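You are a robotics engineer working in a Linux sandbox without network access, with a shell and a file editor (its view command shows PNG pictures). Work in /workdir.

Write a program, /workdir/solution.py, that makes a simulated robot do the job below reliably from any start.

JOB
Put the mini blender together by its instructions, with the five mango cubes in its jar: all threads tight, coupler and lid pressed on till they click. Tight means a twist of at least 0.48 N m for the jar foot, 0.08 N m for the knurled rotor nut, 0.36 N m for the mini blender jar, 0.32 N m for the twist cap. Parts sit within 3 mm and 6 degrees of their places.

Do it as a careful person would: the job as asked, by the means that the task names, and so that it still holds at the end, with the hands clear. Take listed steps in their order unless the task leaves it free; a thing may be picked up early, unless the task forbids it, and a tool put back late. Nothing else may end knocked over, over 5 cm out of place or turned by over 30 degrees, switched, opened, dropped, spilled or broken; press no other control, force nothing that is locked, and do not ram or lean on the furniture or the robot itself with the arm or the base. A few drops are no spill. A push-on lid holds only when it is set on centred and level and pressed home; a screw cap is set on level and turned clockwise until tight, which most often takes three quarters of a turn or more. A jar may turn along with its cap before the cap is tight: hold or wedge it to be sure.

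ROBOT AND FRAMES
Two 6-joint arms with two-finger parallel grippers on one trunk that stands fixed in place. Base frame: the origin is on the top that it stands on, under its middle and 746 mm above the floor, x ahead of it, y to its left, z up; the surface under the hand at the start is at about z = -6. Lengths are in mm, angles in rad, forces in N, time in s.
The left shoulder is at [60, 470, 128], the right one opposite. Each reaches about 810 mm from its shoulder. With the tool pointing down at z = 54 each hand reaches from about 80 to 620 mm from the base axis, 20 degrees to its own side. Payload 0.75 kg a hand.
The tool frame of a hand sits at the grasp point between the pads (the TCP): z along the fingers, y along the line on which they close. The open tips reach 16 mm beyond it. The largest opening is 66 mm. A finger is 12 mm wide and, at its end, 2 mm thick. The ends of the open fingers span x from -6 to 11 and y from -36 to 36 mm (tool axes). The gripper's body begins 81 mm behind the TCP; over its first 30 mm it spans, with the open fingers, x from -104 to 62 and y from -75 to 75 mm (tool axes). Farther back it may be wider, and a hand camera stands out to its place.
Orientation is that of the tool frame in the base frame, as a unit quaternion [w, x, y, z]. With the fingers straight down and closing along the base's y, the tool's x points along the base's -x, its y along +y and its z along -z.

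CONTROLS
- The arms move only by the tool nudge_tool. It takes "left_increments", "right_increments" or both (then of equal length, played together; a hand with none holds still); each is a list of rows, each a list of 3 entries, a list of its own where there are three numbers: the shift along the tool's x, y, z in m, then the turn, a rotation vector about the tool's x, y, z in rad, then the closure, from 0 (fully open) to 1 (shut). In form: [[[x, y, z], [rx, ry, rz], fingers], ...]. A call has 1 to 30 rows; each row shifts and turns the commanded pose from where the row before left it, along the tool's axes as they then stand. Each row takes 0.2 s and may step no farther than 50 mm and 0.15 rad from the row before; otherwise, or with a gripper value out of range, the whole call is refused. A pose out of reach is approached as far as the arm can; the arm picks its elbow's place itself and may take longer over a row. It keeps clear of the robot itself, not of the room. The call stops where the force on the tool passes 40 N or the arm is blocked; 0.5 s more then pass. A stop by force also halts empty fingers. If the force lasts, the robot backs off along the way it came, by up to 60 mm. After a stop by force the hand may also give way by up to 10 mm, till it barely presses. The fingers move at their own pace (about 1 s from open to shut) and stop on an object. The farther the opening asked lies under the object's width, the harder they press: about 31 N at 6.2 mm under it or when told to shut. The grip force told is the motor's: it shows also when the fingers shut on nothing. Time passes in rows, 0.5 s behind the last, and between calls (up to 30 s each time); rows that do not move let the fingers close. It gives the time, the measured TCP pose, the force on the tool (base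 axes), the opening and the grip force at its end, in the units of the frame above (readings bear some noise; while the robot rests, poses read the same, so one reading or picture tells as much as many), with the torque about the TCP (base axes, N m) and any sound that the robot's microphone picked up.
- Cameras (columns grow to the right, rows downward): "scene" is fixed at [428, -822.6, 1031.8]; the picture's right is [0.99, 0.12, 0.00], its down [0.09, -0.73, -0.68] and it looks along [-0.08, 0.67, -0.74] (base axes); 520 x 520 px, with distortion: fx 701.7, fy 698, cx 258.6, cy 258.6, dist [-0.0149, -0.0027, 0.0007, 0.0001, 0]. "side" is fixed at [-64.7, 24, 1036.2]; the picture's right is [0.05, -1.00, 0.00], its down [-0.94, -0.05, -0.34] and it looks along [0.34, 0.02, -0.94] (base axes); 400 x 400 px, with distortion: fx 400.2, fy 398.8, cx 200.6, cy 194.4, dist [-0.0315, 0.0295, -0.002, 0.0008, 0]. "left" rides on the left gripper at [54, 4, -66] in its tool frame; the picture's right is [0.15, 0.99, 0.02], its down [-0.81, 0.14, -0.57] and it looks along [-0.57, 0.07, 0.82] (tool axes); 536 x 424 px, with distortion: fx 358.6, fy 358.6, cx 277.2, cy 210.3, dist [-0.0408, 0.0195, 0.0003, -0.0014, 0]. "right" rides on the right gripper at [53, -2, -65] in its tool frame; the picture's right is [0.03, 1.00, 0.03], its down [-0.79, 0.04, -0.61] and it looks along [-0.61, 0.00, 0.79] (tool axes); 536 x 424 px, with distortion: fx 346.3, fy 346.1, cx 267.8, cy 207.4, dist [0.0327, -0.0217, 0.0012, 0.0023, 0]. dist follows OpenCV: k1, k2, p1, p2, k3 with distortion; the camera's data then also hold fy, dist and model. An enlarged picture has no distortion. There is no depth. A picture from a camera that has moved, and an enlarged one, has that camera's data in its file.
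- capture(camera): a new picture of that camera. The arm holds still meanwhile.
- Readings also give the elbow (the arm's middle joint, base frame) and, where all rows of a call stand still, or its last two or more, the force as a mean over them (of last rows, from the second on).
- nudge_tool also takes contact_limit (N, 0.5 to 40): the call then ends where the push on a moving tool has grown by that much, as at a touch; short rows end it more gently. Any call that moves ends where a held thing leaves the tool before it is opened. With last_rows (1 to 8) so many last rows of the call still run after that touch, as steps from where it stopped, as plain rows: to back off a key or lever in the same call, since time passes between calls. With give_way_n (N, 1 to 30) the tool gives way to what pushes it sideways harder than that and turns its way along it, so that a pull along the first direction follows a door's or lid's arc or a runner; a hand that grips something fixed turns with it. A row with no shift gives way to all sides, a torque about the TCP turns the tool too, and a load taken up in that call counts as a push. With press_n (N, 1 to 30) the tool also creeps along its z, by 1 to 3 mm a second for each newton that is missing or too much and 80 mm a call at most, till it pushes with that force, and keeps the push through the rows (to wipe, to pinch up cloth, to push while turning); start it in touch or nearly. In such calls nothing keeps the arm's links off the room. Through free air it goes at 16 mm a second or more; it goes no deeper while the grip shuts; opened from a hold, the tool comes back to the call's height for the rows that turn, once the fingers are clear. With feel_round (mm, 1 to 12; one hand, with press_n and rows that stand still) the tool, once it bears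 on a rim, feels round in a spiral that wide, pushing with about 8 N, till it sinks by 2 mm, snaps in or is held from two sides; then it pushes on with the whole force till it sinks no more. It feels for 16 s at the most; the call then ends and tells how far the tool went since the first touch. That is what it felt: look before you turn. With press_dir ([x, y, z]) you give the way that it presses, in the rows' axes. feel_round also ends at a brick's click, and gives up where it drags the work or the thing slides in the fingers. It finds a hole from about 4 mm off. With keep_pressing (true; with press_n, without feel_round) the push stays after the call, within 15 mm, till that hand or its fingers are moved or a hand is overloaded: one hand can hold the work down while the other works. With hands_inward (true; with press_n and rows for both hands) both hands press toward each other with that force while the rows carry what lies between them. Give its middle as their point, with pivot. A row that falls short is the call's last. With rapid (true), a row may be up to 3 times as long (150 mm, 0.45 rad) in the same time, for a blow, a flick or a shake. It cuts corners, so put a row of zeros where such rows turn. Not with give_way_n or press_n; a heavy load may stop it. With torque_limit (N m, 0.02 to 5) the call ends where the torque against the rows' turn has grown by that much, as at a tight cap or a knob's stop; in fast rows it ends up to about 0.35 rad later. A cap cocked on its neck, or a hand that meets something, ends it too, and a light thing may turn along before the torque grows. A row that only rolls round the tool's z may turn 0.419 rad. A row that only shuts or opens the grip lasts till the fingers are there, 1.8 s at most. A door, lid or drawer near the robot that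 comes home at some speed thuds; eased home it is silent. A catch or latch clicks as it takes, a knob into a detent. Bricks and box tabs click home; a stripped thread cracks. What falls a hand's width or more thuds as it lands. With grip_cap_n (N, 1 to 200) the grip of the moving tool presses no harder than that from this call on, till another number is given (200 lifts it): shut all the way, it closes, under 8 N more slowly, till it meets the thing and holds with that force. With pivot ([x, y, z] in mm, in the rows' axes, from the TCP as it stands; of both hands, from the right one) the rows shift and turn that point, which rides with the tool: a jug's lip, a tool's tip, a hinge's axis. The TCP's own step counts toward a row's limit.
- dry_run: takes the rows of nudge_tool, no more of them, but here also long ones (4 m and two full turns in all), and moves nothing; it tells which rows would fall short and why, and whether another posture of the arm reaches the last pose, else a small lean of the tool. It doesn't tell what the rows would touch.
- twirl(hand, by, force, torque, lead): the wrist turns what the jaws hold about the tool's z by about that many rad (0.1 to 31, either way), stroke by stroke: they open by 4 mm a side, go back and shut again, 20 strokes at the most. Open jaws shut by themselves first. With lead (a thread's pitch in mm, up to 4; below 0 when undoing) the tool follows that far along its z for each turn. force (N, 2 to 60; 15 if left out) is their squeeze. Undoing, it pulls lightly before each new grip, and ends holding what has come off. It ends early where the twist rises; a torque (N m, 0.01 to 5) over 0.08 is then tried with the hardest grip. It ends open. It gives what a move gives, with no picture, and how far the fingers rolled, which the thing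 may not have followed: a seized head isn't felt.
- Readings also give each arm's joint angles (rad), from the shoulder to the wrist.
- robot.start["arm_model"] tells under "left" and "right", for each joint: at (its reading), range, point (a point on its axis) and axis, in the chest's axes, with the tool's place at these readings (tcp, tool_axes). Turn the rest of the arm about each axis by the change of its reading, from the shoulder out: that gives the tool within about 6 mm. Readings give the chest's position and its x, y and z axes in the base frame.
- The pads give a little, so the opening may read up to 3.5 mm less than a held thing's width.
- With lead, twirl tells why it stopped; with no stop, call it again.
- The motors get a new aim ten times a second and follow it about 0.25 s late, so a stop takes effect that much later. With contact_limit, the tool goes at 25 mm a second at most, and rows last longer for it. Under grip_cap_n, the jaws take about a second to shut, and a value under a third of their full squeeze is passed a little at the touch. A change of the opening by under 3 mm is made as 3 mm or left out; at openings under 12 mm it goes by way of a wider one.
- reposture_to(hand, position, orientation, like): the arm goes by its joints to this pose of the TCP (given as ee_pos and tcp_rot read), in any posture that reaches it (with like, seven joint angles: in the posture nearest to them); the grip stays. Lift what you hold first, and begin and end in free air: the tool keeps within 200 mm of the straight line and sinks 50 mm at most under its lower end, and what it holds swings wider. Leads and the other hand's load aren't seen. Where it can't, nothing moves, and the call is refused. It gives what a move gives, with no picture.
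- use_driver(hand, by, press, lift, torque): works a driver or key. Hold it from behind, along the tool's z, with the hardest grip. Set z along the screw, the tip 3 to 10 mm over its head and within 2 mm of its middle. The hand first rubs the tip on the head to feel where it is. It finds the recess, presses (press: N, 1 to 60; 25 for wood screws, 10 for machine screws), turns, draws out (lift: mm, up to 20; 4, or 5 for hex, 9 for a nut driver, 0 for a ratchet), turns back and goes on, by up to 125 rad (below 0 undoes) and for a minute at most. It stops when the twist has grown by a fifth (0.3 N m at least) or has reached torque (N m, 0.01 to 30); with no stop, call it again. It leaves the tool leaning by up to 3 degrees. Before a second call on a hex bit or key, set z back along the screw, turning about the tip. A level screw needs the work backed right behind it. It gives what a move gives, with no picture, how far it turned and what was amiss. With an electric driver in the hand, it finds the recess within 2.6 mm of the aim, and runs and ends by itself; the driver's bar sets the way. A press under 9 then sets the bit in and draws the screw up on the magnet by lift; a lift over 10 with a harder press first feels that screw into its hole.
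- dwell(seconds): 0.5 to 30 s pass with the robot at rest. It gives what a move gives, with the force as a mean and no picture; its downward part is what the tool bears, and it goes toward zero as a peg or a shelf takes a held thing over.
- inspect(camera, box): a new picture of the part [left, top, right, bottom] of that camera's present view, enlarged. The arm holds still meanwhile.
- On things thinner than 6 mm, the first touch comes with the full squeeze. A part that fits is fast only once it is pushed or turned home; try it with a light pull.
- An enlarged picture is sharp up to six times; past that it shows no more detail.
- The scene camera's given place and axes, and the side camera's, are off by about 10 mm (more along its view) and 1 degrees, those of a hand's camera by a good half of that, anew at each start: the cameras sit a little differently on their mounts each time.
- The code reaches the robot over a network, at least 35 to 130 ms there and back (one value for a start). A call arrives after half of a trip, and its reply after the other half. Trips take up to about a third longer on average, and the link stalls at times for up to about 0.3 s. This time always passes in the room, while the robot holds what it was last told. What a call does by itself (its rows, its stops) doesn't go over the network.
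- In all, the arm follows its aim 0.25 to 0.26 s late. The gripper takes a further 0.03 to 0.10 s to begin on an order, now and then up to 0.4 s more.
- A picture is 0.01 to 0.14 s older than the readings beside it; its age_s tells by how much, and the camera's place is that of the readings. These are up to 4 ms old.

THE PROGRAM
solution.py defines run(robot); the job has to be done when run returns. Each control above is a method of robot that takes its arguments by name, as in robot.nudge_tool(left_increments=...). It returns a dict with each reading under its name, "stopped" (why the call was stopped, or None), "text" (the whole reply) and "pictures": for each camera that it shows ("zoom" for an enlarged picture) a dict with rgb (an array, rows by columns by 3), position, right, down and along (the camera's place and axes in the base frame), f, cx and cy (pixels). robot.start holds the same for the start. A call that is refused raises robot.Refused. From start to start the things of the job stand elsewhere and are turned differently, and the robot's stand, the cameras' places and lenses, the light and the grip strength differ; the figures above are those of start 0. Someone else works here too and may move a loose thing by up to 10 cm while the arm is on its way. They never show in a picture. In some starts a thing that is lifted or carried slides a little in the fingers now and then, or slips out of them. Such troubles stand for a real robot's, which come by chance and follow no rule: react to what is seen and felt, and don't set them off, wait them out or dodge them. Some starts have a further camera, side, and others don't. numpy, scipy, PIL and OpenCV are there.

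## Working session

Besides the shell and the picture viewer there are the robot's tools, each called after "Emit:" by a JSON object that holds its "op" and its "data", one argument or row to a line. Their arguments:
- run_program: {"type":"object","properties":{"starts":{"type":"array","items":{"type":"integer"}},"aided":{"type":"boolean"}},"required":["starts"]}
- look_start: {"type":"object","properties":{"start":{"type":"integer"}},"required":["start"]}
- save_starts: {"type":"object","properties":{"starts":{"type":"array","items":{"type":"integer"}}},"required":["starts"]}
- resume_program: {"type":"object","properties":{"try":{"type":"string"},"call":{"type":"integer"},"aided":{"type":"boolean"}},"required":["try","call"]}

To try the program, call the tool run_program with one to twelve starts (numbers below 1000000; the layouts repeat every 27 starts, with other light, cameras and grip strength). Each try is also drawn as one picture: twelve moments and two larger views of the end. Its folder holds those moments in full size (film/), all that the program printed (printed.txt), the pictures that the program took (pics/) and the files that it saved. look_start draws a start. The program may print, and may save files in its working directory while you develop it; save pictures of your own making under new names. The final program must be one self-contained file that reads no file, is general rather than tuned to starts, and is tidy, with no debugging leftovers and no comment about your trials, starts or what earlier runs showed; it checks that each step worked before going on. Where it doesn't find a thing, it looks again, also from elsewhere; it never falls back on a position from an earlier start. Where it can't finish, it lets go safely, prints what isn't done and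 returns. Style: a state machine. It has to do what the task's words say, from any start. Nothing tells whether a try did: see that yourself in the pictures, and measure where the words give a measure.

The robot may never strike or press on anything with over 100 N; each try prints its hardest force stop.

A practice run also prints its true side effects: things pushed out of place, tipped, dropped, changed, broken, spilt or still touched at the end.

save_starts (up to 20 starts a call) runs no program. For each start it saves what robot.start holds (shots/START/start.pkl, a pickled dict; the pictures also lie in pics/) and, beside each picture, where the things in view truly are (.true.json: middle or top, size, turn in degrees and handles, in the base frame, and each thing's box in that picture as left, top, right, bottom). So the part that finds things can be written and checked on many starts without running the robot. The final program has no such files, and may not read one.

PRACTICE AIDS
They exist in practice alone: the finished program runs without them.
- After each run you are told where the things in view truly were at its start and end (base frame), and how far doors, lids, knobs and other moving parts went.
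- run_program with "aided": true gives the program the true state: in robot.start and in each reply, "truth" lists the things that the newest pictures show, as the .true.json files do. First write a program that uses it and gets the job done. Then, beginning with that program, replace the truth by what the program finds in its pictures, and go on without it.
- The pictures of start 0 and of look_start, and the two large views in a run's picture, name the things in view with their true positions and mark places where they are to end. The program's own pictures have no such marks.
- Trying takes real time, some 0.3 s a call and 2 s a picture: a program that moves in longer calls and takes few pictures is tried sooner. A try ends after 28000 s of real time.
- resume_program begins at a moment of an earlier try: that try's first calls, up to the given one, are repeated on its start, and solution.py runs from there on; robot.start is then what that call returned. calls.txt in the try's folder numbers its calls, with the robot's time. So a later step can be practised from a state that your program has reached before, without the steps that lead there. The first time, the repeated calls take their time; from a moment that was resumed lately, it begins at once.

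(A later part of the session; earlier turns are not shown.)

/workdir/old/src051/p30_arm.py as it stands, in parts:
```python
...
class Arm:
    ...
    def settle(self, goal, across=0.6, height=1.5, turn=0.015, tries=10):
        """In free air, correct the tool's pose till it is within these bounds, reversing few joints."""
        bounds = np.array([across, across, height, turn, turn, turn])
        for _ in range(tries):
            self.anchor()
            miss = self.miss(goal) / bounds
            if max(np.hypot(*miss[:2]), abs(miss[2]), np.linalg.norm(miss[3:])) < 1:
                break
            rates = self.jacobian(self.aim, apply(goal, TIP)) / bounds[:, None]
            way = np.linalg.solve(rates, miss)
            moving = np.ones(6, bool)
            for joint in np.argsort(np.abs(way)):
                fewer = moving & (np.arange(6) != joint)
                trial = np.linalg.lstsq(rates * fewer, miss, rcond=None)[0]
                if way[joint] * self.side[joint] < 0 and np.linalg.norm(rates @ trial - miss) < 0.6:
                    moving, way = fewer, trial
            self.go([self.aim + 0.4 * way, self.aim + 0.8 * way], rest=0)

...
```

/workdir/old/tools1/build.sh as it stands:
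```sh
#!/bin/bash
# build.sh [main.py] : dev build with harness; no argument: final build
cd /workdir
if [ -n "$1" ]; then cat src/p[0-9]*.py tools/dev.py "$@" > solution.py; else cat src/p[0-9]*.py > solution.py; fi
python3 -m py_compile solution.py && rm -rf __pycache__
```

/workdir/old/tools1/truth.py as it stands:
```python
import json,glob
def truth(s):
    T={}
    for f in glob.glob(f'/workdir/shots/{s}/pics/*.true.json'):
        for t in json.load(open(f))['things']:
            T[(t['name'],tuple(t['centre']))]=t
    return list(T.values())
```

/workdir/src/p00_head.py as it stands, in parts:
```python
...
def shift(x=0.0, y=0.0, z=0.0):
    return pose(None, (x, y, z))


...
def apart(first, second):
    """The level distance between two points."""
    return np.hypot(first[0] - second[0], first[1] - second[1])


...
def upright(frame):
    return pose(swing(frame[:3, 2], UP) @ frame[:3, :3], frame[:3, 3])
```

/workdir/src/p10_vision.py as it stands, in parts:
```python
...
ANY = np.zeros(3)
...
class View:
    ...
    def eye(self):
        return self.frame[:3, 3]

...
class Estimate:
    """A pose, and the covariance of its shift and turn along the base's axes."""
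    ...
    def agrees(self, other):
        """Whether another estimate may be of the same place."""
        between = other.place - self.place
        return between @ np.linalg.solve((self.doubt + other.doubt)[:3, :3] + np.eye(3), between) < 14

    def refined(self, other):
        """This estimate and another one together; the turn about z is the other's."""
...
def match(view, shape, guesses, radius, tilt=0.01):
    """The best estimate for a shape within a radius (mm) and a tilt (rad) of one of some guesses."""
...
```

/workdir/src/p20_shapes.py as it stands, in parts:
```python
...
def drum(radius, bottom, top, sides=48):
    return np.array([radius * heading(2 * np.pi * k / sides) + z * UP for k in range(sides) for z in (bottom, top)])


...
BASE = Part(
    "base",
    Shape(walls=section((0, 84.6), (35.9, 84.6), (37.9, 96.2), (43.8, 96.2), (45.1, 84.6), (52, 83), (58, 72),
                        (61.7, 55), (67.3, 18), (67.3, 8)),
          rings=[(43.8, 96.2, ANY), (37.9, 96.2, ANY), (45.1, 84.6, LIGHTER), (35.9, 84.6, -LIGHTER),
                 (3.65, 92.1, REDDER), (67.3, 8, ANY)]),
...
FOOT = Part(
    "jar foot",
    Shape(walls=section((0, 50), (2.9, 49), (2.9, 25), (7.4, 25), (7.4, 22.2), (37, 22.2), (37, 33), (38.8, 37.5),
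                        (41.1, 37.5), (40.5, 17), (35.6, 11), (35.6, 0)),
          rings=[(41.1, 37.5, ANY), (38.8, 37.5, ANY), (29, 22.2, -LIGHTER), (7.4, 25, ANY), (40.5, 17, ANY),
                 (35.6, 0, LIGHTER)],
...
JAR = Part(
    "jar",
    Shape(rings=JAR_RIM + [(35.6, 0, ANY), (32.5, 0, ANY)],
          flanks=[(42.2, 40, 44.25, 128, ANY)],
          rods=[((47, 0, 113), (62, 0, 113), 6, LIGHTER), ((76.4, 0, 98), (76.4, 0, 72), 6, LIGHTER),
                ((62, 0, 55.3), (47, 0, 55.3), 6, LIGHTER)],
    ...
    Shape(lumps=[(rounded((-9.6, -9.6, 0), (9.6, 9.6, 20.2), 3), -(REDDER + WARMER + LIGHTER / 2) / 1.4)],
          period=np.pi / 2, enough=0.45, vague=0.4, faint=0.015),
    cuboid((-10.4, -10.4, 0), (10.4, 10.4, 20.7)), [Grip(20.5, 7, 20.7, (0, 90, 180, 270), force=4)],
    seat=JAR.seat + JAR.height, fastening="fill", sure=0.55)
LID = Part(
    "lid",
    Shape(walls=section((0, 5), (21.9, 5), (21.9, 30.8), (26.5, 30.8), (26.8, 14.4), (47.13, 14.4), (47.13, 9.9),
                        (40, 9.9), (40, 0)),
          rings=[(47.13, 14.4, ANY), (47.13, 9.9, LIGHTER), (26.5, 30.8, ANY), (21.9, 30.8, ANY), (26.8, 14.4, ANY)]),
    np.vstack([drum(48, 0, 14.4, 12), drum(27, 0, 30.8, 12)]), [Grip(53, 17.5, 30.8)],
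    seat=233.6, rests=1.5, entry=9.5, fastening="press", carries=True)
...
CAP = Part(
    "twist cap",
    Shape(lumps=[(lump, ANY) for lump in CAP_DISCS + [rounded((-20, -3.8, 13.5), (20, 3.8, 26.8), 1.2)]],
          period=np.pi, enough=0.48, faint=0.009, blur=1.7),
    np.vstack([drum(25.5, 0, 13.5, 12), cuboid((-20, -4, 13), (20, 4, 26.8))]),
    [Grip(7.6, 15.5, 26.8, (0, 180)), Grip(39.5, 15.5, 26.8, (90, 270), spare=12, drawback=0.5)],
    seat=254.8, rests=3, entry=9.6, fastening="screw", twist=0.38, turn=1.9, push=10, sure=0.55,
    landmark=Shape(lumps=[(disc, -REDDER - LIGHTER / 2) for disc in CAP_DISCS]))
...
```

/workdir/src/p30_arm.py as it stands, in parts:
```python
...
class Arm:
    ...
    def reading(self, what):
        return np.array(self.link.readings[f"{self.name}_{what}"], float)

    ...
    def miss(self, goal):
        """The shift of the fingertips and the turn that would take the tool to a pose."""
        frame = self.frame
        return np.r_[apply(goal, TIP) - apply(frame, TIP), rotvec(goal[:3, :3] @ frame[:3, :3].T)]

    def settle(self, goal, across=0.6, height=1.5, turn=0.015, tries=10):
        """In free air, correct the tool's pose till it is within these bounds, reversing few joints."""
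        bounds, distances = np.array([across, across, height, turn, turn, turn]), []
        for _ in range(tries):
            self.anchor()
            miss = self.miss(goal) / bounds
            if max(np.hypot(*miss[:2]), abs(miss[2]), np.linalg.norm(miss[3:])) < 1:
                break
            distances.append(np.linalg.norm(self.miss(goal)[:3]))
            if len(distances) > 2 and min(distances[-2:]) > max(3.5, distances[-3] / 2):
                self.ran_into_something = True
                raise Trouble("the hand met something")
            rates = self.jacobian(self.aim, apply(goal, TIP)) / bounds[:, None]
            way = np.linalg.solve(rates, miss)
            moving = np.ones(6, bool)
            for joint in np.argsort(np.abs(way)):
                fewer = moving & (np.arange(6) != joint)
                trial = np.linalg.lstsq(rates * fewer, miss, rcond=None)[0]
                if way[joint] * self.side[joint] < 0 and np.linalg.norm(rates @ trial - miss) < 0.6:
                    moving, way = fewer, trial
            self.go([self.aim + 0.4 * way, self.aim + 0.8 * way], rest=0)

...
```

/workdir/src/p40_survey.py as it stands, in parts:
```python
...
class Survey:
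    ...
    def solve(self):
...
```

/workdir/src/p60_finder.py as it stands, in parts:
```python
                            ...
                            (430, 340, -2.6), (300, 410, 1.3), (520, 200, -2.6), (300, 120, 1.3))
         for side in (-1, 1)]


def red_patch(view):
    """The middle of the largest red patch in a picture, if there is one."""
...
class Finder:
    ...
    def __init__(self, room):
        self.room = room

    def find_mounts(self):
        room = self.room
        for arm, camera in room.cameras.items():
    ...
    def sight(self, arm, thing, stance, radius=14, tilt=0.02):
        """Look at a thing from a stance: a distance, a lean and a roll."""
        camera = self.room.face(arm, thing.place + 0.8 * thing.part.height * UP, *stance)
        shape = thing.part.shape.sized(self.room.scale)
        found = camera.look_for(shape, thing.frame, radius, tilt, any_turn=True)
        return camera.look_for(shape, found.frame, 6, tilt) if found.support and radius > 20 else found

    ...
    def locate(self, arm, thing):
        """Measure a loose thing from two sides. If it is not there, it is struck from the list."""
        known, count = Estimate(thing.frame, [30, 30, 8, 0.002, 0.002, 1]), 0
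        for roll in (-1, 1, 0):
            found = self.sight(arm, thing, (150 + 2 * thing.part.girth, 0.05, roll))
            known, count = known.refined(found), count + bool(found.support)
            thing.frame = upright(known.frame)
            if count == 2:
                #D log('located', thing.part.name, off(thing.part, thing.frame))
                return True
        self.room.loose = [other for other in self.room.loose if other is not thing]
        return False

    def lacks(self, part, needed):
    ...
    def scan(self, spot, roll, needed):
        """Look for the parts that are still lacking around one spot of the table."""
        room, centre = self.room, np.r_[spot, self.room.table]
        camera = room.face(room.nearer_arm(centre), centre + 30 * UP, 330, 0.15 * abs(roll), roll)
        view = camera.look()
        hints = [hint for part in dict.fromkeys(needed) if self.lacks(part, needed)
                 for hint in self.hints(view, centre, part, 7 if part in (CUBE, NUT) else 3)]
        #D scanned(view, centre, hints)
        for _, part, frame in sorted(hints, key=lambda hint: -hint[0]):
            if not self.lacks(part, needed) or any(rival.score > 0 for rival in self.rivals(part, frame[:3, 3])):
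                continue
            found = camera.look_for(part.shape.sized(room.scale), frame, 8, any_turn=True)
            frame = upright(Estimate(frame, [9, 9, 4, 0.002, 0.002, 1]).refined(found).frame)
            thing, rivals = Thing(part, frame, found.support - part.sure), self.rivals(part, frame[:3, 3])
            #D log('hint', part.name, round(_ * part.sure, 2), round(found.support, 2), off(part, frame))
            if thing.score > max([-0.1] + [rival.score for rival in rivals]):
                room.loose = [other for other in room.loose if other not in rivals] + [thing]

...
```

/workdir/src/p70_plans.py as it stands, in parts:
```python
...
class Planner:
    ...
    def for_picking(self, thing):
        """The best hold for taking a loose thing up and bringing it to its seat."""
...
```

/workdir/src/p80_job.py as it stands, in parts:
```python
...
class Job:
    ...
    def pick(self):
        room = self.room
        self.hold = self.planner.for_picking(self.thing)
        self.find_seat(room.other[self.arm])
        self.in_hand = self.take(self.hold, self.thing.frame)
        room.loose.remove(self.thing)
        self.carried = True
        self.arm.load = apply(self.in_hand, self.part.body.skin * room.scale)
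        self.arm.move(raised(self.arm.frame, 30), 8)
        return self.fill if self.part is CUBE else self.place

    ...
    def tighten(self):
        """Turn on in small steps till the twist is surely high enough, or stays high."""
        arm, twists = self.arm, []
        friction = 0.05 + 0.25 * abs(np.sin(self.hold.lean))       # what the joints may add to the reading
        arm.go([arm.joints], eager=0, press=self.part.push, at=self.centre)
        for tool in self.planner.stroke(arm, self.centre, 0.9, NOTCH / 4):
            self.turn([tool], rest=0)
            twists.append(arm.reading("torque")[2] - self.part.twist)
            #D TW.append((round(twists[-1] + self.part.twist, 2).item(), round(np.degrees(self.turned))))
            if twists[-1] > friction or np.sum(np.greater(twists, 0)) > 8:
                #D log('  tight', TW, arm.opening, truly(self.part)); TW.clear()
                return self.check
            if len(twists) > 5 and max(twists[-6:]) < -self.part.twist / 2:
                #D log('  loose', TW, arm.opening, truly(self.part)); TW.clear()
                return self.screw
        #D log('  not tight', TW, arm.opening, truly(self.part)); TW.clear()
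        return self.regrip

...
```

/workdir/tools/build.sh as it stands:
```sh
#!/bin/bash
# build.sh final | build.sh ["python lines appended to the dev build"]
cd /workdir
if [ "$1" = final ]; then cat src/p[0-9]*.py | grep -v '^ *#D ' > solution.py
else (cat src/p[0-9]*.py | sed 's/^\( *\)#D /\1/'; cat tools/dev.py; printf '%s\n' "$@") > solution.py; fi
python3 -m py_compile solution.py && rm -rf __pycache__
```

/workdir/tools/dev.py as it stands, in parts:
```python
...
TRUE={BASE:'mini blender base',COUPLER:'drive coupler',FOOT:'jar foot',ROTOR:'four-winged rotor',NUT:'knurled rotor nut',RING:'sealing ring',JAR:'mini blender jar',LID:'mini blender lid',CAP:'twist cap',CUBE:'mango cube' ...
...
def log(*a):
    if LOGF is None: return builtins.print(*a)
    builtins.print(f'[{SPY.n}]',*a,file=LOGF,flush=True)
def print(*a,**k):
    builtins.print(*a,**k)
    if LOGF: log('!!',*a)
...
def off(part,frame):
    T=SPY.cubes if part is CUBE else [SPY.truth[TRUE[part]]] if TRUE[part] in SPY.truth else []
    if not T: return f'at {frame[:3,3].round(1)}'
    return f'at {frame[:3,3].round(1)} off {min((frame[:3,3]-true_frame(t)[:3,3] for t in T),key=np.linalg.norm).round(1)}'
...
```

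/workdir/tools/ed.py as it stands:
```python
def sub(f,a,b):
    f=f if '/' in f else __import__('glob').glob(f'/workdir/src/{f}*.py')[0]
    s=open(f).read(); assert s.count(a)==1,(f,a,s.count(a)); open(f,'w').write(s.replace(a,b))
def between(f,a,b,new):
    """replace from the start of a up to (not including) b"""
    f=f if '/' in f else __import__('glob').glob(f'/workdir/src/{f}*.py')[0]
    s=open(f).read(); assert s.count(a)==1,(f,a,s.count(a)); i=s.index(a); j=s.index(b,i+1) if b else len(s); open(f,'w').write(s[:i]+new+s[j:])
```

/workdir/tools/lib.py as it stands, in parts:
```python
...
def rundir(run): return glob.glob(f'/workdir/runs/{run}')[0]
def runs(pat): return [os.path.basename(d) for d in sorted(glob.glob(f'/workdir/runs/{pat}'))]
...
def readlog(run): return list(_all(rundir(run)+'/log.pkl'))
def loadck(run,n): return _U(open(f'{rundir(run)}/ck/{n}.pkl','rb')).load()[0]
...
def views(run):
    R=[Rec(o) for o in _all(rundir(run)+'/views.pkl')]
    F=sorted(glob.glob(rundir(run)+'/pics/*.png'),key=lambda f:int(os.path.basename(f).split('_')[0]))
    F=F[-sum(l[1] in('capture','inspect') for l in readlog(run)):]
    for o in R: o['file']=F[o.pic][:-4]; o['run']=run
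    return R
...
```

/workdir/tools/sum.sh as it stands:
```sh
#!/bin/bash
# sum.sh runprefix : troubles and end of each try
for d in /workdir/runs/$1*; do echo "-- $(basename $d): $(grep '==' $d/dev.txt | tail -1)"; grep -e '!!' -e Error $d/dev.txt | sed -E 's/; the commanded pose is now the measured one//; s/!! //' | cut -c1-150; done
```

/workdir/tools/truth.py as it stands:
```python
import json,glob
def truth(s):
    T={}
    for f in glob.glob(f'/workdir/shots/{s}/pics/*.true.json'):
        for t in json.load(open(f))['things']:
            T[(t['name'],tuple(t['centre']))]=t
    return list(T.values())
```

```bash
cd /workdir && cat tools/lib.py tools/ed.py tools/see.py tools/s.sh; tools/sum.sh 052
```

```text
import sys,glob,pickle,json,os,time
import numpy as np
for _f in sorted(glob.glob('/workdir/src/p[0-9]*.py'))+['/workdir/tools/dev.py']: exec(compile(open(_f).read(),_f,'exec'))
sys.path.insert(0,'/workdir/tools')
from truth import truth
from PIL import Image
SC=[1.036,0.99,0.975,1.,0.986,1.026,0.964,1.008,0.997,0.997,0.966,0.966,1.031,0.975,1.031,1.031,1.011,0.986,0.966,0.984,1.017,0.994,1.017,1.01,1.023,1.017,0.982]
def load(f):
    p=json.load(open(f+'.json')); p['rgb']=np.array(Image.open(f+'.png').convert('RGB')); return p
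def overlay(view,items,k=1,crop=None,text='',gamma=.75):
    im=cv2.resize(((view.rgb/255.)**gamma*255).astype(np.uint8),None,fx=k,fy=k,interpolation=cv2.INTER_CUBIC); P=[]
    for (shape,frame),col in zip(items,[(0,255,0),(0,255,255),(255,0,255),(255,255,0)]*29):
        t=Trace(view,shape,frame); p=(t.pixels+.5)*k-.5; P.append(p)
        for x,y in np.round(p).astype(int): im[y:y+1+(k>1),x:x+1+(k>1)]=col
    if crop and len(np.vstack(P)):
        P=np.vstack(P); c=(P.min(0)+P.max(0))/2; r=np.ptp(P,axis=0).max()*.6+4
        M=np.array([[crop/2/r,0,crop/2-c[0]*crop/2/r],[0,crop/2/r,crop/2-c[1]*crop/2/r]])
        im=cv2.warpAffine(im,M,(crop,crop),flags=cv2.INTER_AREA)
    cv2.putText(im,text,(2,12),0,.42,(255,255,0))
    return im
def sheet(ims,cols,out='/tmp/m.png'):
    h=max(i.shape[0] for i in ims); w=max(i.shape[1] for i in ims); cols=min(cols,len(ims))
    W=np.zeros((h*((len(ims)+cols-1)//cols),w*cols,3),np.uint8)
    for k,i in enumerate(ims): W[h*(k//cols):h*(k//cols)+i.shape[0],w*(k%cols):w*(k%cols)+i.shape[1]]=i
    Image.fromarray(W).save(out)
def rundir(run): return glob.glob(f'/workdir/runs/{run}')[0]
def runs(pat): return [os.path.basename(d) for d in sorted(glob.glob(f'/workdir/runs/{pat}'))]
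def _all(f):
    f=open(f,'rb')
    while True:
        try: yield _U(f).load()
        except EOFError: return
def readlog(run): return list(_all(rundir(run)+'/log.pkl'))
def loadck(run,n): return _U(open(f'{rundir(run)}/ck/{n}.pkl','rb')).load()[0]
class Rec(dict):
    __getattr__=dict.get
    @property
    def view(o):
        v=View(load(o.file)); v.frame=o.frame
        for b,f in o.blockers:
            if isinstance(b,np.ndarray): B=Block.__new__(Block); B.faces=b; b=B
            v.blockers.append((b,f))
        return v
    @property
    def sh(o): return o.shape or o.kind.shape.sized(o.scale)
def views(run):
    R=[Rec(o) for o in _all(rundir(run)+'/views.pkl')]
    F=sorted(glob.glob(rundir(run)+'/pics/*.png'),key=lambda f:int(os.path.basename(f).split('_')[0]))
    F=F[-sum(l[1] in('capture','inspect') for l in readlog(run)):]
    for o in R: o['file']=F[o.pic][:-4]; o['run']=run
    return R
import re
def gauge(r): return np.array(re.findall(r'survey right.*off \[(.*?)\]',open(rundir(r)+'/dev.txt').read())[-1].split(),float)
def sub(f,a,b):
    f=f if '/' in f else __import__('glob').glob(f'/workdir/src/{f}*.py')[0]
    s=open(f).read(); assert s.count(a)==1,(f,a,s.count(a)); open(f,'w').write(s.replace(a,b))
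def between(f,a,b,new):
    """replace from the start of a up to (not including) b"""
    f=f if '/' in f else __import__('glob').glob(f'/workdir/src/{f}*.py')[0]
    s=open(f).read(); assert s.count(a)==1,(f,a,s.count(a)); i=s.index(a); j=s.index(b,i+1) if b else len(s); open(f,'w').write(s[:i]+new+s[j:])
# see.py run from to [cols] [size]: overlays of the looks (green found, cyan guess)
exec(open('/workdir/tools/lib.py').read())
r,a,b=sys.argv[1],int(sys.argv[2]),int(sys.argv[3]); cols=int(sys.argv[4]) if len(sys.argv)>4 else 4; size=int(sys.argv[5]) if len(sys.argv)>5 else 400
ims=[]
for o in views(r):
    if a<=o.n<=b:
        v=o.view; k=1
        im=overlay(v,[] if o.kind=='scan' else [(o.sh,o.found.frame)],k=k)
        im=cv2.resize(im,None,fx=size/im.shape[1],fy=size/im.shape[1],interpolation=cv2.INTER_AREA)
        cv2.putText(im,f"{o.n} {o.hand} {getattr(o.kind,'name',o.kind)} {o.found.support if o.found else 0:.2f}",(2,12),0,.45,(255,255,0)); ims.append(im)
sheet(ims,cols)
#!/bin/bash
# s.sh run from to [width]: all lines incl. travel, squeezed
awk -v a=$2 -v b=$3 '{n=substr($1,2)+0; if(n>=a && n<=b) print}' /workdir/runs/$1/dev.txt | sed -E 's/ +/ /g; s/\[ /[/g; s/ \]/]/g; s/\. / /g; s/\.\]/]/g; s/ real [0-9]+s cpu [0-9]+s//; s/\.0,/,/; s/\.0\]/]/; s/ \(the readings are.*//; s/(tight|loose) \[.*((\([^()]*\), ){5}\([^()]*\)\])/\1 ... \2/' | grep -v '>> nudge_tool stopped' | cut -c1-${4:-220}
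-- 052_start1: [914] == :finish sim 1630s real 2162s cpu 194s
[699] lid, pick: stopped in row 5 (right hand): the held thing left the tool
[726] lid, place: it is not seen over its seat
[848] twist cap, screw: the other hand does not get at the lid
[918] The blender is together.
-- 052_start11: [1211] == :finish sim 2219s real 2742s cpu 246s
[300] rotor, place: the hand met something
[414] rotor nut, regrip: the hand met something
[1213] The blender is together.
-- 052_start17: [903] == :finish sim 1671s real 2253s cpu 205s
[810] twist cap, place: the hand met something
[906] The blender is together.
-- 052_start2: [993] == :finish sim 1684s real 2313s cpu 186s
[750] mango cube, pick: it is not where it was
[996] The blender is together.
-- 052_start23: [1082] == mango cube:finish sim 1899s real 2251s cpu 184s
[76] coupler, pick: it is not where it was
[121] coupler, lower: it does not go in
[396] rotor nut, regrip: the hand met something
[900] mango cube, pick: stopped in row 5 (right hand): the force on the tool passed its limit at 47 N (the readings are from after the stop)
[930] mango cube, pick: the fingers missed it
[947] mango cube, pick: the hand met something
[969] mango cube, pick: the fingers missed it
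[982] mango cube, pick: it is not where it was
[1000] mango cube, pick: the fingers missed it
[1024] mango cube, pick: the fingers missed it
[1043] mango cube, pick: the fingers missed it
[1070] mango cube, pick: the fingers missed it
[1082] mango cube, pick: it is not where it was
[1085] Not done: mango cube, lid, twist cap
-- 052_start30: [909] == :finish sim 1616s real 2204s cpu 195s
[912] The blender is together.
-- 052_start37: [946] == :finish sim 1690s real 2274s cpu 188s
[949] The blender is together.
-- 052_start46: [992] == :finish sim 1731s real 2293s cpu 196s
[135] coupler, lower: it does not go in
[347] rotor nut, regrip: the hand met something
[806] mango cube, pick: it is not where it was
[878] lid, lower: it does not go in
[996] The blender is together.
-- 052_start5: [913] == :finish sim 1690s real 2186s cpu 193s
[186] jar foot, pick: stopped in row 5 (left hand): the held thing left the tool
[210] jar foot, place: stopped in row 1 (left hand): the held thing left the tool
[916] The blender is together.
-- 052_start51: [920] == :finish sim 1728s real 2231s cpu 190s
[97] coupler, pick: the fingers missed it
[323] rotor nut, place: the hand met something
[923] The blender is together.
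-- 052_start53: [921] == :finish sim 1611s real 2277s cpu 198s
[294] rotor nut, lower: it does not go in
[817] twist cap, lower: it does not go in
[923] The blender is together.
-- 052_start8: [962] == :finish sim 1720s real 2365s cpu 217s
[274] rotor, pick: it is not where it was
[823] lid, pick: stopped in row 5 (right hand): the held thing left the tool
[964] The blender is together.
```

```bash
cd /workdir && ls runs/052_start2 | head -20; cat runs/052_start2/printed.txt | tail -20; for s in 2 37 51 53; do grep "tight \[" runs/052_start$s/dev.txt | tail -1 | cut -c1-600; done; tools/s.sh 052_start1 690 730; tools/s.sh 052_start1 835 915
```

```text
calls.txt
ck
dev.txt
film
film.png
log.pkl
pics
printed.txt
solution.py
views.pkl
mango cube, pick: it is not where it was
solution.py:305: RuntimeWarning: Mean of empty slice.
  self.view, self.frame, self.share = view, frame, shown.mean()
numpy/_core/_methods.py:144: RuntimeWarning: invalid value encountered in scalar divide
  ret = ret.dtype.type(ret / rcount)
The blender is together.
[983]   tight [(0.27, 56), (0.25, 57), (0.34, 59), (0.31, 60), (0.32, 61), (0.26, 62), (0.36, 63), (0.39, 64), (0.41, 66), (0.4, 67), (0.42, 68), (0.43, 69), (0.43, 70), (0.45, 72), (0.44, 73), (0.47, 74)] 7.6 TRUE [ 0.   0.  -0.3] yaw 27 tilt 0 base yaw -137 tilt 0 [376.0, 43.0] lid yaw -117
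[936]   tight [(0.26, 56), (0.3, 57), (0.29, 58), (0.3, 59), (0.38, 60), (0.36, 62), (0.39, 63), (0.41, 64), (0.41, 66), (0.43, 67), (0.48, 68), (0.44, 69), (0.48, 70), (0.47, 71), (0.47, 73)] 7.3 TRUE [ 0.   0.  -0.1] yaw 23 tilt 0 base yaw 155 tilt 0 [406.0, 49.0] lid yaw 163
[910]   tight [(0.19, 54), (0.1, 56), (0.31, 57), (0.35, 58), (0.34, 60), (0.19, 60), (0.37, 61), (0.36, 63), (0.36, 64), (0.39, 65), (0.42, 67), (0.45, 68), (0.46, 69), (0.44, 70), (0.46, 71), (0.45, 72), (0.47, 74), (0.46, 75)] 8.1 TRUE [-1.  0.  0.] yaw -147 tilt 0 base yaw 51 tilt 0 [354.0, 20.0] lid yaw 178
[911]   tight [(0.35, 145), (0.39, 145), (0.41, 147), (0.41, 148), (0.45, 149), (0.4, 151), (0.36, 152), (0.32, 153), (0.41, 154), (0.5, 155), (0.56, 156), (0.54, 157)] 8.2 TRUE [-1.   1.   0.6] yaw 130 tilt 1 base yaw -142 tilt 0 [320.0, 58.0] lid yaw -166
[690] seat at [315.8 88.2 -2.4] off [-2.2 -1.8 2.4] 0.6
[690] travel right [308.57 -145.77 53.14] level 0 spare 4 13
[692] take lid at [289.7 -136.5 -0.3] off [-4.3 -1.5 0.7] 0.89
[698] gripped 52.0 52.4 [0.8 -0.3 -0.3] [1.4 -0.8 -0.2]
[699] !! lid, pick: stopped in row 5 (right hand): the held thing left the tool; the commanded pose is now the measured one
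[699] == lid:recover sim 1291s
[704] == lid:find sim 1300s
[704] face right [291.9 -135.84 27.85] 330 [0 0] [-0 0 0 0]
[704] travel right [241.1 -205.92 245.66] level 0 spare 57 24
[707] hint lid 0.86 0.86 at [296.9 -131.8 -0.6] off [-2.1 -3.8 0.4]
[707] face right [296.91 -131.77 24.01] 246.0 [0.05 -1] [-0 0 0 0]
[707] travel right [241.68 -134.63 164.06] level 0 spare 48 13
[709] face right [296.68 -130.71 24.33] 246.0 [0.05 1] [-0 0 0 0]
[709] travel right [311.4 -184.21 164.31] level 0 spare 35 25
[711] located lid at [296.2 -130.9 0] off [-2.8 -2.9 1]
[711] == lid:pick sim 1316s
[711] plan lid right lean 0.6 merit -0.5
[711] face left [315.79 88.23 238.51] 280 [0.8 0] [-0 0 0.6 0]
[711] travel left [151.89 136.11 322.67] level 0 spare 14 29
[713] seat at [316.7 89.1 -2.4] off [-1.3 -0.9 2.4] 0.57
[713] travel right [277.03 -130.91 53.23] level 0 spare 3 32
[716] take lid at [296.4 -128.4 0.6] off [-2.6 -0.4 1.6] 0.89
[721] gripped 52.0 52.4 [-2.2 -0.2 -0.5] [-2.5 -0.6 -0.3]
[722] == lid:place sim 1341s
[722] travel right [319.26 94.56 281.87] level 320 spare 4 25
[726] measure lid rel [0.5 -0.9 28.4] tilt [-1.1 -1.9] | moved [0.4 0.6 -0.3] own [0.1 -0.3 0.1](0.95) -- other [-1.5 2 0.2](0.79) -- TRUE [-1 1 27.4] yaw -105 tilt 2 base yaw 96 tilt 0 [318, 90]
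[726] !! lid, place: it is not seen over its seat
[726] == lid:recover sim 1347s
[728] face left [316.7 89.08 238.74] 350 [0.3 0] [0.2 0 0.3 0.15]
[728] travel left [123.29 216.83 448.6] level 0 spare 13 7
[730] seat at [317.1 89.4 -2.2] off [-0.9 -0.6 2.6] 0.65
[730] == lid:place sim 1355s
[730] travel right [319.14 95.04 282.1] level 0 spare 4 2
[839] measure twist cap rel [0.1 0.1 -0.2] tilt [-0.3 0.1] | moved [0.4 -0 0.1] own [-0.1 -0.4 0.3](0.75) [0.1 -0.1 0](0.70) other [-2.7 2.5 -0.4](0.73) [-2.7 2.5 -0.4](0.76) TRUE [0 0 -0.3] yaw -128 tilt 0 base yaw 96 t
[839] plan turn twist cap left lean 0.1 grip 39.5 merit 0.9500000000000002
[839] face right [318.35 85.55 259.84] 320 [0.5 0] [0.2 0 0 0]
[839] travel right [233.59 -92.78 366.45] level 0 spare 4 7
[840] travel left [316.39 87.27 296.67] level 320 spare 3 17
[843] take twist cap at [316.3 88.4 249.8] off [-1.7 -0.6 3] 0.83
[847] gripped 38.8 39.0 [0.5 -0.2 -0.4] [0.6 -0.3 -0.2]
[847] == twist cap:screw sim 1533s
[848] !! twist cap, screw: the other hand does not get at the lid
[848] == twist cap:recover sim 1534s
[851] == twist cap:review sim 1539s
[851] travel left [310.1 400 298.1] level 360 spare 4 19
[852] face right [318.35 85.55 259.84] 280 [0.8 0] [-0 0 0 0]
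[852] travel right [245.84 -67.5 332.96] level 0 spare 89 3
[854] seat at [318 85.3 -2] off [0 -3.7 2.8] 0.78
[854] face left [318 85.3 271.28] 201.0 [0.05 -1] [0.2 0 0 0]
[854] travel left [303.68 139.03 368.16] level 0 spare 54 12
[856] face left [316.38 88.77 271.04] 201.0 [0.05 1] [0.2 0 0 0]
[856] travel left [272.24 96.97 373.32] level 0 spare 39 24
[858] located twist cap at [316.4 88.5 249.3] off [-1.6 -0.5 2.6]
[858] == twist cap:regrip sim 1560s
[862] measure twist cap rel [-0.1 0.1 0] tilt [0.2 0.6] | moved [0.2 -0.3 -0.2] own [-0.5 0.2 0.8](0.79) [-0.3 0.2 0.5](0.71) other [1.5 -2.8 -1](0.68) [1.4 -2.9 -1](0.84) TRUE [0 0 -0.3] yaw -128 tilt 0 base yaw 96 tilt
[862] plan turn twist cap left lean 0.0 grip 7.6 merit 1.6
[862] travel left [316.54 88.26 295.61] level 0 spare 4 27
[864] take twist cap at [316.8 88.1 249.4] off [-1.2 -0.9 2.6] 0.81
[869] gripped 7.5 7.5 [0.3 0 0.1] [0.1 0 0.3]
[869] == twist cap:screw sim 1576s
[870] travel right [218.68 52.51 283.31] level 0 spare 4 17
[873] take lid at [317.6 88.4 230.6] off [-0.4 -1.6 4.6] 0.85
[880] gripped 50.0 52.4 [0.3 -1.2 -1.8] [-1.5 -0.6 -2.3]
[881] stroke 39 stopped in row 3 (left hand): the torque grew by the amount asked; the commanded pose is now the measured one turned 55 M [-0.09 0.17 -0.19] 7.5 [-0.6 0.7 0.3] TRUE [0 0 -0.3] yaw -131 tilt 0 base yaw 95 
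[881] == twist cap:tighten sim 1599s
[904] tight ... (0.33, 73), (0.33, 74), (0.3, 75), (0.32, 76), (0.42, 77), (0.5, 78)] 7.8 TRUE [-1 1 -0.3] yaw -151 tilt 0 base yaw 94 tilt 0 [317, 89] lid yaw -102
[904] == twist cap:check sim 1617s
[914] measure twist cap rel [0.1 0 -0.5] tilt [-0.2 0.4] | moved [0.7 -0.8 0.3] own [-0.4 -0.2 -0.7](0.75) [-0.1 -0 -0.4](0.89) other [0.7 -0.5 2.7](0.76) [0.8 -0.5 2.6](0.82) TRUE [0 0 -0.3] yaw -151 tilt 0 base yaw 93 
[914] == twist cap:go_on sim 1630s
[914] == :finish sim 1630s
[914] travel left [310.1 400 298.1] level 360 spare 4 24
```

```bash
cd /workdir && cat > tools/threads.py <<'E'
# threads.py runprefix: true turn of each thread from its first stroke to the end of its step and of the job (aided runs)
exec(open('/workdir/tools/lib.py').read())
for r in runs(sys.argv[1]+'*'):
    L=readlog(r); txt=open(rundir(r)+'/dev.txt').read(); out=[]
    def yaw(name,n):
        y=None
        for l in L:
            if l[0]>n: break
            for t in l[3].get('truth') or []:
                if t['name']==name: y=t['yaw']
        return y
    for part,under in ((FOOT,BASE),(JAR,FOOT),(CAP,LID)):
        a=re.findall(r'\[(\d+)\] == %s:screw'%part.name,txt); b=re.findall(r'\[(\d+)\] == %s:go_on'%part.name,txt)
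        if not a or not b: continue
        rel=lambda n:yaw(TRUE[part],n)-yaw(TRUE[under],n)
        out.append(f"{part.name} {(rel(int(a[0]))-rel(int(b[0])))%360:.0f}/{(rel(int(a[0]))-rel(10**6))%360:.0f}")
    print(r,' | '.join(out))
E
python3 tools/threads.py 052
```

```text
052_start1 jar foot 86/86 | jar 273/273 | twist cap 72/72
052_start11 jar foot 90/90 | jar 275/275 | twist cap 72/72
052_start17 jar foot 90/90 | jar 274/274 | twist cap 72/72
052_start2 jar foot 94/93 | jar 275/275 | twist cap 72/72
052_start23 jar foot 90/89 | jar 275/275
052_start30 jar foot 93/93 | jar 277/277 | twist cap 73/73
052_start37 jar foot 90/90 | jar 273/274 | twist cap 71/71
052_start46 jar foot 101/103 | jar 274/274 | twist cap 68/68
052_start5 jar foot 88/89 | jar 273/273 | twist cap 68/68
052_start51 jar foot 90/90 | jar 274/274 | twist cap 73/73
052_start53 jar foot 87/87 | jar 273/273 | twist cap 149/149
052_start8 jar foot 89/89 | jar 273/273 | twist cap 73/73
```

```bash
cd /workdir && grep "take mango" runs/052*/dev.txt | awk '{print $NF, $1}' | sort -n | head -14; grep -h "hint mango" runs/05[0-2]*/dev.txt | awk '{print $5}' | sort -n | uniq -c | awk '{printf "%s:%s ", $2, $1}'; echo; grep -B6 "the hand met something" runs/052_start{11,17,46}/dev.txt | cut -c1-200 | tail -32
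```

```text
0.46 runs/052_start23/dev.txt:[942]
0.5 runs/052_start23/dev.txt:[897]
0.51 runs/052_start23/dev.txt:[1012]
0.52 runs/052_start23/dev.txt:[1055]
0.59 runs/052_start23/dev.txt:[991]
0.6 runs/052_start23/dev.txt:[959]
0.61 runs/052_start23/dev.txt:[1036]
0.63 runs/052_start23/dev.txt:[914]
0.64 runs/052_start46/dev.txt:[781]
0.68 runs/052_start51/dev.txt:[696]
0.69 runs/052_start23/dev.txt:[818]
0.71 runs/052_start1/dev.txt:[634]
0.71 runs/052_start5/dev.txt:[720]
0.71 runs/052_start51/dev.txt:[776]
0.37:6 0.38:11 0.39:6 0.4:4 0.41:2 0.42:7 0.43:4 0.44:3 0.45:5 0.46:5 0.47:8 0.48:10 0.49:3 0.5:3 0.51:4 0.52:2 0.53:3 0.54:3 0.55:6 0.57:2 0.58:1 0.59:1 0.63:1 0.65:1 0.66:1 0.7:2 0.71:2 0.73:3 0.74:6 0.75:1 0.76:1 0.77:1 0.78:2 0.79:3 0.8:3 0.81:2 0.82:5 0.83:4 0.84:3 0.86:1 0.87:5 0.88:2 0.89:3 0.9:1 0.91:5 0.92:6 0.93:6 0.94:5 0.95:6 0.96:5 0.97:4 0.98:14 0.99:21 
runs/052_start11/dev.txt-[282] travel left [280.94 372.88  40.3 ] level 0 spare 4 14
runs/052_start11/dev.txt-[284] take rotor at [278.5 374.3   4.9] off [-1.5 -1.7  1.7] 0.97
runs/052_start11/dev.txt-[288]   gripped 15.3 16.8 [0.5 0.3 0.3] [0.1 0.5 0.7]
runs/052_start11/dev.txt-[289] == rotor:place sim 525s real 588s cpu 71s
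runs/052_start11/dev.txt-[289] travel left [373.43   9.33 157.88] level 200 spare 4 28
runs/052_start11/dev.txt-[295]   measure rotor rel [-2.1  1.9 41.1] tilt [-0.2 -0.4] | moved [-0.1  0.2 -0.4] own [-1.5 -0.4 -1.5](0.81) [ 0.1 -0.1 -0.1](0.80) other [2.4 1.5 0.3](0.86) [1.2 0.6 0.6](
runs/052_start11/dev.txt:[300] !! rotor, place: the hand met something
--
runs/052_start11/dev.txt-[402]   stroke 31 None turned 320 M [-0.2  -0.21  0.04] 17.2 [0.6 0.1 4.8] TRUE [0.  0.  5.4] yaw 168 tilt 0 base yaw -124 tilt 0 [373.0, 9.0]
runs/052_start11/dev.txt-[402] == rotor nut:regrip sim 706s real 829s cpu 96s
runs/052_start11/dev.txt-[409]   measure rotor nut rel [-0.3 -0.4  5. ] tilt [0.5 0.8] | moved [-0.8 -0.8  0.3] own [-0.7 -0.7 -0.9](0.84) [-0.1 -0.1 -0.2](0.92) other [-0.1  0.   1.1](0.87) [ 1.5  1.
runs/052_start11/dev.txt-[409] plan turn rotor nut left lean 0.3 grip 18.2 merit 2.1679938779914947
runs/052_start11/dev.txt-[409] travel left [362.99   5.23 165.7 ] level 0 spare 1 32
runs/052_start11/dev.txt-[412] take rotor nut at [371.5   7.8 129. ] off [-1.5 -1.2  0.7] 0.82
runs/052_start11/dev.txt:[414] !! rotor nut, regrip: the hand met something
--
runs/052_start17/dev.txt-[792]   gripped 7.5 7.5 [-0.2 -0.4 -0.7] [ 0.3 -1.2 -0.7]
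runs/052_start17/dev.txt-[793] == twist cap:place sim 1487s real 1800s cpu 181s
runs/052_start17/dev.txt-[793] travel right [345.08  84.81 295.11] level 400 spare -9 42
runs/052_start17/dev.txt-[800]   measure twist cap rel [-1.4  4.2 32.1] tilt [0.1 1. ] | moved [-0.1  0.9  0.4] own [-0.2 -5.9  1. ](0.59) [ 0.4  2.7 -1.1](0.97) other [ 0.5  3.9 -2.1](0.40) [-1.   1.
runs/052_start17/dev.txt-[802]   slid? [[0.32, 0.5], [0.35, 0.45], [0.58, 0.58]] [array([ 0.82,  0.15, -0.54,  0.03,  0.01,  0.02]), array([ 1.74,  0.8 , -3.9 , -0.02,  0.03, -0.01])]
runs/052_start17/dev.txt-[806]   measure twist cap rel [-2.2 -6.5 34.7] tilt [-0.3  1.6] | moved [-0.8 -1.1  0.5] own [-0.6 -3.3  0.4](0.59) [ 0.3  1.3 -0.4](0.97) other [-2.4  2.8  1.3](0.54) [-1.1  
runs/052_start17/dev.txt:[810] !! twist cap, place: the hand met something
--
runs/052_start46/dev.txt-[334]   stroke 55 None turned 275 M [-0.06 -0.14  0.01] 17.3 [-0.5  1.1  5.3] TRUE [0.  0.  6.5] yaw -6 tilt 0 base yaw 119 tilt 0 [394.0, 49.0]
runs/052_start46/dev.txt-[334] == rotor nut:regrip sim 520s real 657s cpu 76s
runs/052_start46/dev.txt-[341]   measure rotor nut rel [ 0.2 -0.   6.3] tilt [-1.2 -0.2] | moved [ 0.3 -0.5  0.7] own [ 0.3 -0.5  1.1](0.90) [-0.  0.  0.](0.94) other [ 0.7  1.8 -1.3](0.86) [ 0.3  1. 
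runs/052_start46/dev.txt-[341] plan turn rotor nut left lean 0.1 grip 18.2 merit 3.340658503988659
runs/052_start46/dev.txt-[341] travel left [387.19  49.17 169.14] level 0 spare 3 52
runs/052_start46/dev.txt-[344] take rotor nut at [389.2  50.5 133.2] off [-4.8  1.5  1.2] 0.82
runs/052_start46/dev.txt:[347] !! rotor nut, regrip: the hand met something
```

```bash
cd /workdir && cat > /tmp/e.py <<'E'
exec(open('/workdir/tools/ed.py').read())
sub('p20','period=np.pi / 2, enough=0.45, vague','period=np.pi / 2, enough=0.55, vague')
sub('p20','fastening="fill", sure=0.55)','fastening="fill", sure=0.64)')
sub('p30','''            distances.append(np.linalg.norm(self.miss(goal)[:3]))
            if len(distances) > 2 and min(distances[-2:]) > max(3.5, distances[-3] / 2):
''','''            if self.miss(goal)[2] < -3.5 and self.reading("wrist_force")[2] > 16:
''')
sub('p30','bounds, distances = np.array([across, across, height, turn, turn, turn]), []','bounds = np.array([across, across, height, turn, turn, turn])')
between('p60','        known, count = Estimate(thing.frame, [30','        self.room.loose = [other for other in self.room.loose if other is not thing]','''        known, count = Estimate(thing.frame, [30, 30, 8, 0.002, 0.002, 1]), 0
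        for roll in (-1, 1, 0):
            found = self.sight(arm, thing, (150 + 2 * thing.part.girth, 0.05, roll))
            #D if found.support and not known.agrees(found): log('locate: disagrees', found.place - known.place, round(found.support, 2))
            if found.support and known.agrees(found):
                known, count = known.refined(found), count + 1
                thing.frame = upright(known.frame)
            if count == 2:
                #D log('located', thing.part.name, off(thing.part, thing.frame))
                return True
''')
sub('p80','''        self.hold = self.planner.for_picking(self.thing)
''','''        self.thing.score -= 0.1
        self.hold = self.planner.for_picking(self.thing)
''')
sub('p20','twist=0.38, turn=1.9, push=10','twist=0.41, turn=1.9, push=10')
sub('p80','np.sum(np.greater(twists, 0)) > 8','np.sum(np.greater(twists, 0)) > 11')
E
python3 /tmp/e.py; cat > /tmp/a.py <<'E'
exec(open('/workdir/tools/lib.py').read())
# Mahalanobis distances between the two locate views, for every part
import collections
D=collections.defaultdict(list)
for r in runs('05[12]*'):
    V=[o for o in views(r) if o.state in('find','review') and o.kind!='scan' and o.args==(14,0.02,True)]
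    for a,b in zip(V,V[1:]):
        if a.kind is b.kind and b.n-a.n<=4 and a.found.support>a.kind.shape.enough and b.found.support>a.kind.shape.enough:
            k=Estimate(a.guess,[30,30,8,.002,.002,1]).refined(a.found); d=b.found.place-k.place
            D[a.kind.name].append((round(float(d@np.linalg.solve((k.doubt+b.found.doubt)[:3,:3]+np.eye(3),d)),1),r[4:]))
for k,v in D.items(): print(k,len(v),sorted(v)[::-1][:14 if 'cube' in k else 4])
E
python3 /tmp/a.py
```

```text
coupler 29 [(0.3, 'start8'), (0.3, 'start46'), (0.3, 'start30'), (0.1, 'start8')]
jar foot 26 [(0.8, 'start21'), (0.7, 'start17'), (0.6, 'start2'), (0.6, 'start15')]
rotor 26 [(0.9, 'start17'), (0.8, 'start23'), (0.7, 'start23'), (0.6, 'start5')]
rotor nut 26 [(1.5, 'start46'), (0.5, 'start11'), (0.5, 'start11'), (0.4, 'start8')]
sealing ring 23 [(1.2, 'start17'), (0.8, 'start15'), (0.7, 'start17'), (0.7, 'start11')]
jar 38 [(127.4, 'start1'), (96.4, 'start1'), (19.3, 'start1'), (1.4, 'start11')]
mango cube 101 [(20.1, 'start9'), (10.3, 'start8'), (9.0, 'start4'), (6.8, 'start8'), (3.1, 'start51'), (2.8, 'start37'), (2.6, 'start4'), (2.4, 'start11'), (2.3, 'start11'), (1.9, 'start46'), (1.9, 'start11'), (1.7, 'start46'), (1.7, 'start37'), (1.7, 'start30')]
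lid 32 [(0.9, 'start1'), (0.8, 'start1'), (0.4, 'start4'), (0.4, 'start15')]
twist cap 14 [(7.7, 'start30'), (4.5, 'start8'), (4.2, 'start51'), (3.6, 'start37')]
```

```bash
cd /workdir && cat > /tmp/e.py <<'E'
exec(open('/workdir/tools/ed.py').read())
sub('p80','''        self.thing.score -= 0.1
''','')
sub('p60','''         for side in (-1, 1)]

''','''         for side in (-1, 1)]
DISTRUST = 0.06                             # what a thing's score loses with each try at it

''')
sub('p60','''        self.room = room

''','''        self.room = room
        self.tried = []                     # the places at which things were to be taken

''')
sub('p60','''1]), 0
        for roll in (-1, 1, 0):''','''1]), 0
        self.tried.append(thing.place)
        thing.score -= DISTRUST
        for roll in (-1, 1, 0):''')
sub('p60','''            #D log('hint',''','''            thing.score -= DISTRUST * sum(apart(place, thing.place) < 10 for place in self.tried)
            #D log('hint',''')
sub('p20','''(26.8, 14.4, ANY)]),
    np.vstack([drum(48''','''(26.8, 14.4, ANY)],
          faint=0.008, blur=0.75),
    np.vstack([drum(48''')
E
python3 /tmp/e.py; cat > /tmp/a.py <<'E'
exec(open('/workdir/tools/lib.py').read())
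# lid supports and errors with the present shape against the stored ones
import collections
D=collections.defaultdict(list)
for r in runs('052*'):
    for o in views(r):
        if o.kind is LID and not o.args[2]:
            f=match(o.view,o.sh,[o.guess],*o.args[:2])
            D[o.state].append((o.found.support,f.support,np.linalg.norm((f.place-o.found.place)[:2])))
for k,v in D.items(): v=np.array(v); print(k,len(v),'min',v.min(0),'med',np.median(v,0),'max',v.max(0))
E
time python3 /tmp/a.py; python3 tools/see.py 052_start1 722 726 4 400
```

```text
pick 14 min [0.82 0.8  0.  ] med [0.89 0.9  0.01] max [1.   1.   0.01]
place 54 min [0.79 0.77 0.  ] med [0.9  0.88 0.01] max [0.98 0.97 0.06]
lower 24 min [0.84 0.83 0.  ] med [0.92 0.91 0.01] max [0.98 0.97 0.05]
check 22 min [0.89 0.9  0.  ] med [0.94 0.93 0.01] max [1.   0.99 0.04]
screw 14 min [0.83 0.8  0.  ] med [0.87 0.84 0.01] max [0.9  0.87 0.03]
real	1m27.667s
user	1m27.251s
sys	0m0.516s
```

View /tmp/m.png

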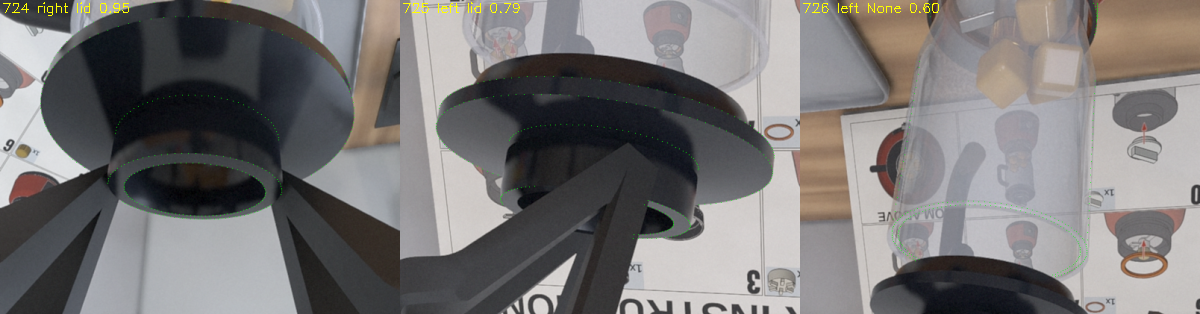

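```bash
cd /workdir && cat > /tmp/a.py <<'E'
exec(open('/workdir/tools/lib.py').read())
import collections
D=[]
for r in runs('052*'):
    ck=sorted(int(os.path.basename(f)[:-4]) for f in glob.glob(rundir(r)+'/ck/*'))
    table=loadck(r,ck[-1]).room.table
    for o in views(r):
        if o.kind is None and o.args[0] in(10,12) and o.found.support>.42:
            seat=Estimate(shift(*o.guess[:2,3],table+o.part.seat*o.scale),[4,4,1,.006,.006,.1]); d=o.found.place-seat.place
            m=d@np.linalg.solve((seat.doubt+o.found.doubt)[:3,:3]+np.eye(3),d)
            D.append((round(m,1),r,o.n,o.part.name,o.hand,d.round(1),round(o.found.support,2)))
print(len(D))
for x in sorted(D,key=lambda x:-x[0])[:24]: print(*x)
E
python3 /tmp/a.py
```

```text
1111
15.9 052_start1 726 lid left [ 7.3 -1.9 -5.7] 0.6
3.9 052_start1 914 twist cap right [ 1.5 -1.4  2.9] 0.82
2.6 052_start53 771 lid left [-0.7 -1.4 -3.5] 0.74
2.4 052_start11 744 jar right [-2.3  1.6 -2.6] 0.56
2.2 052_start5 822 lid left [ 0.4 -0.5 -2.8] 0.7
2.0 052_start17 758 lid left [-0.1 -1.4 -2.6] 0.7
1.9 052_start46 734 mango cube right [-4.5  2.3 -1. ] 0.56
1.8 052_start17 750 lid left [ 1.2 -1.  -2.4] 0.7
1.8 052_start5 839 lid left [ 2.4  1.9 -2.1] 0.8
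1.5 052_start1 310 rotor nut right [ 1.  -0.2  1.8] 0.84
1.5 052_start1 331 rotor nut right [ 1.   0.2 -1.9] 0.81
1.5 052_start1 394 rotor nut right [ 1.1  0.3 -1.9] 0.81
1.5 052_start1 414 rotor nut right [ 1.2  0.  -1.9] 0.82
1.5 052_start1 440 rotor nut right [ 0.6  0.3 -1.9] 0.85
1.5 052_start1 620 mango cube right [ 0.  -0.1 -1.9] 0.75
1.5 052_start17 774 lid left [ 1.8  2.5 -1.9] 0.74
1.5 052_start17 832 twist cap left [-1.1 -1.3  1.8] 0.78
1.4 052_start1 237 rotor right [-0.  -0.  -1.8] 0.83
1.4 052_start1 257 rotor right [ 0.3  0.6 -1.8] 0.84
1.4 052_start1 264 rotor right [-0.1  1.5 -1.8] 0.88
1.4 052_start1 351 rotor nut right [ 1.   0.3 -1.8] 0.8
1.4 052_start1 374 rotor nut right [ 1.1  0.1 -1.8] 0.81
1.4 052_start1 546 jar right [ 1.1 -0.1 -1.8] 0.64
1.4 052_start17 825 twist cap left [-0.5 -0.9  1.8] 0.88
```

```bash
cd /workdir && tools/build.sh
```

```text
(no output)
```

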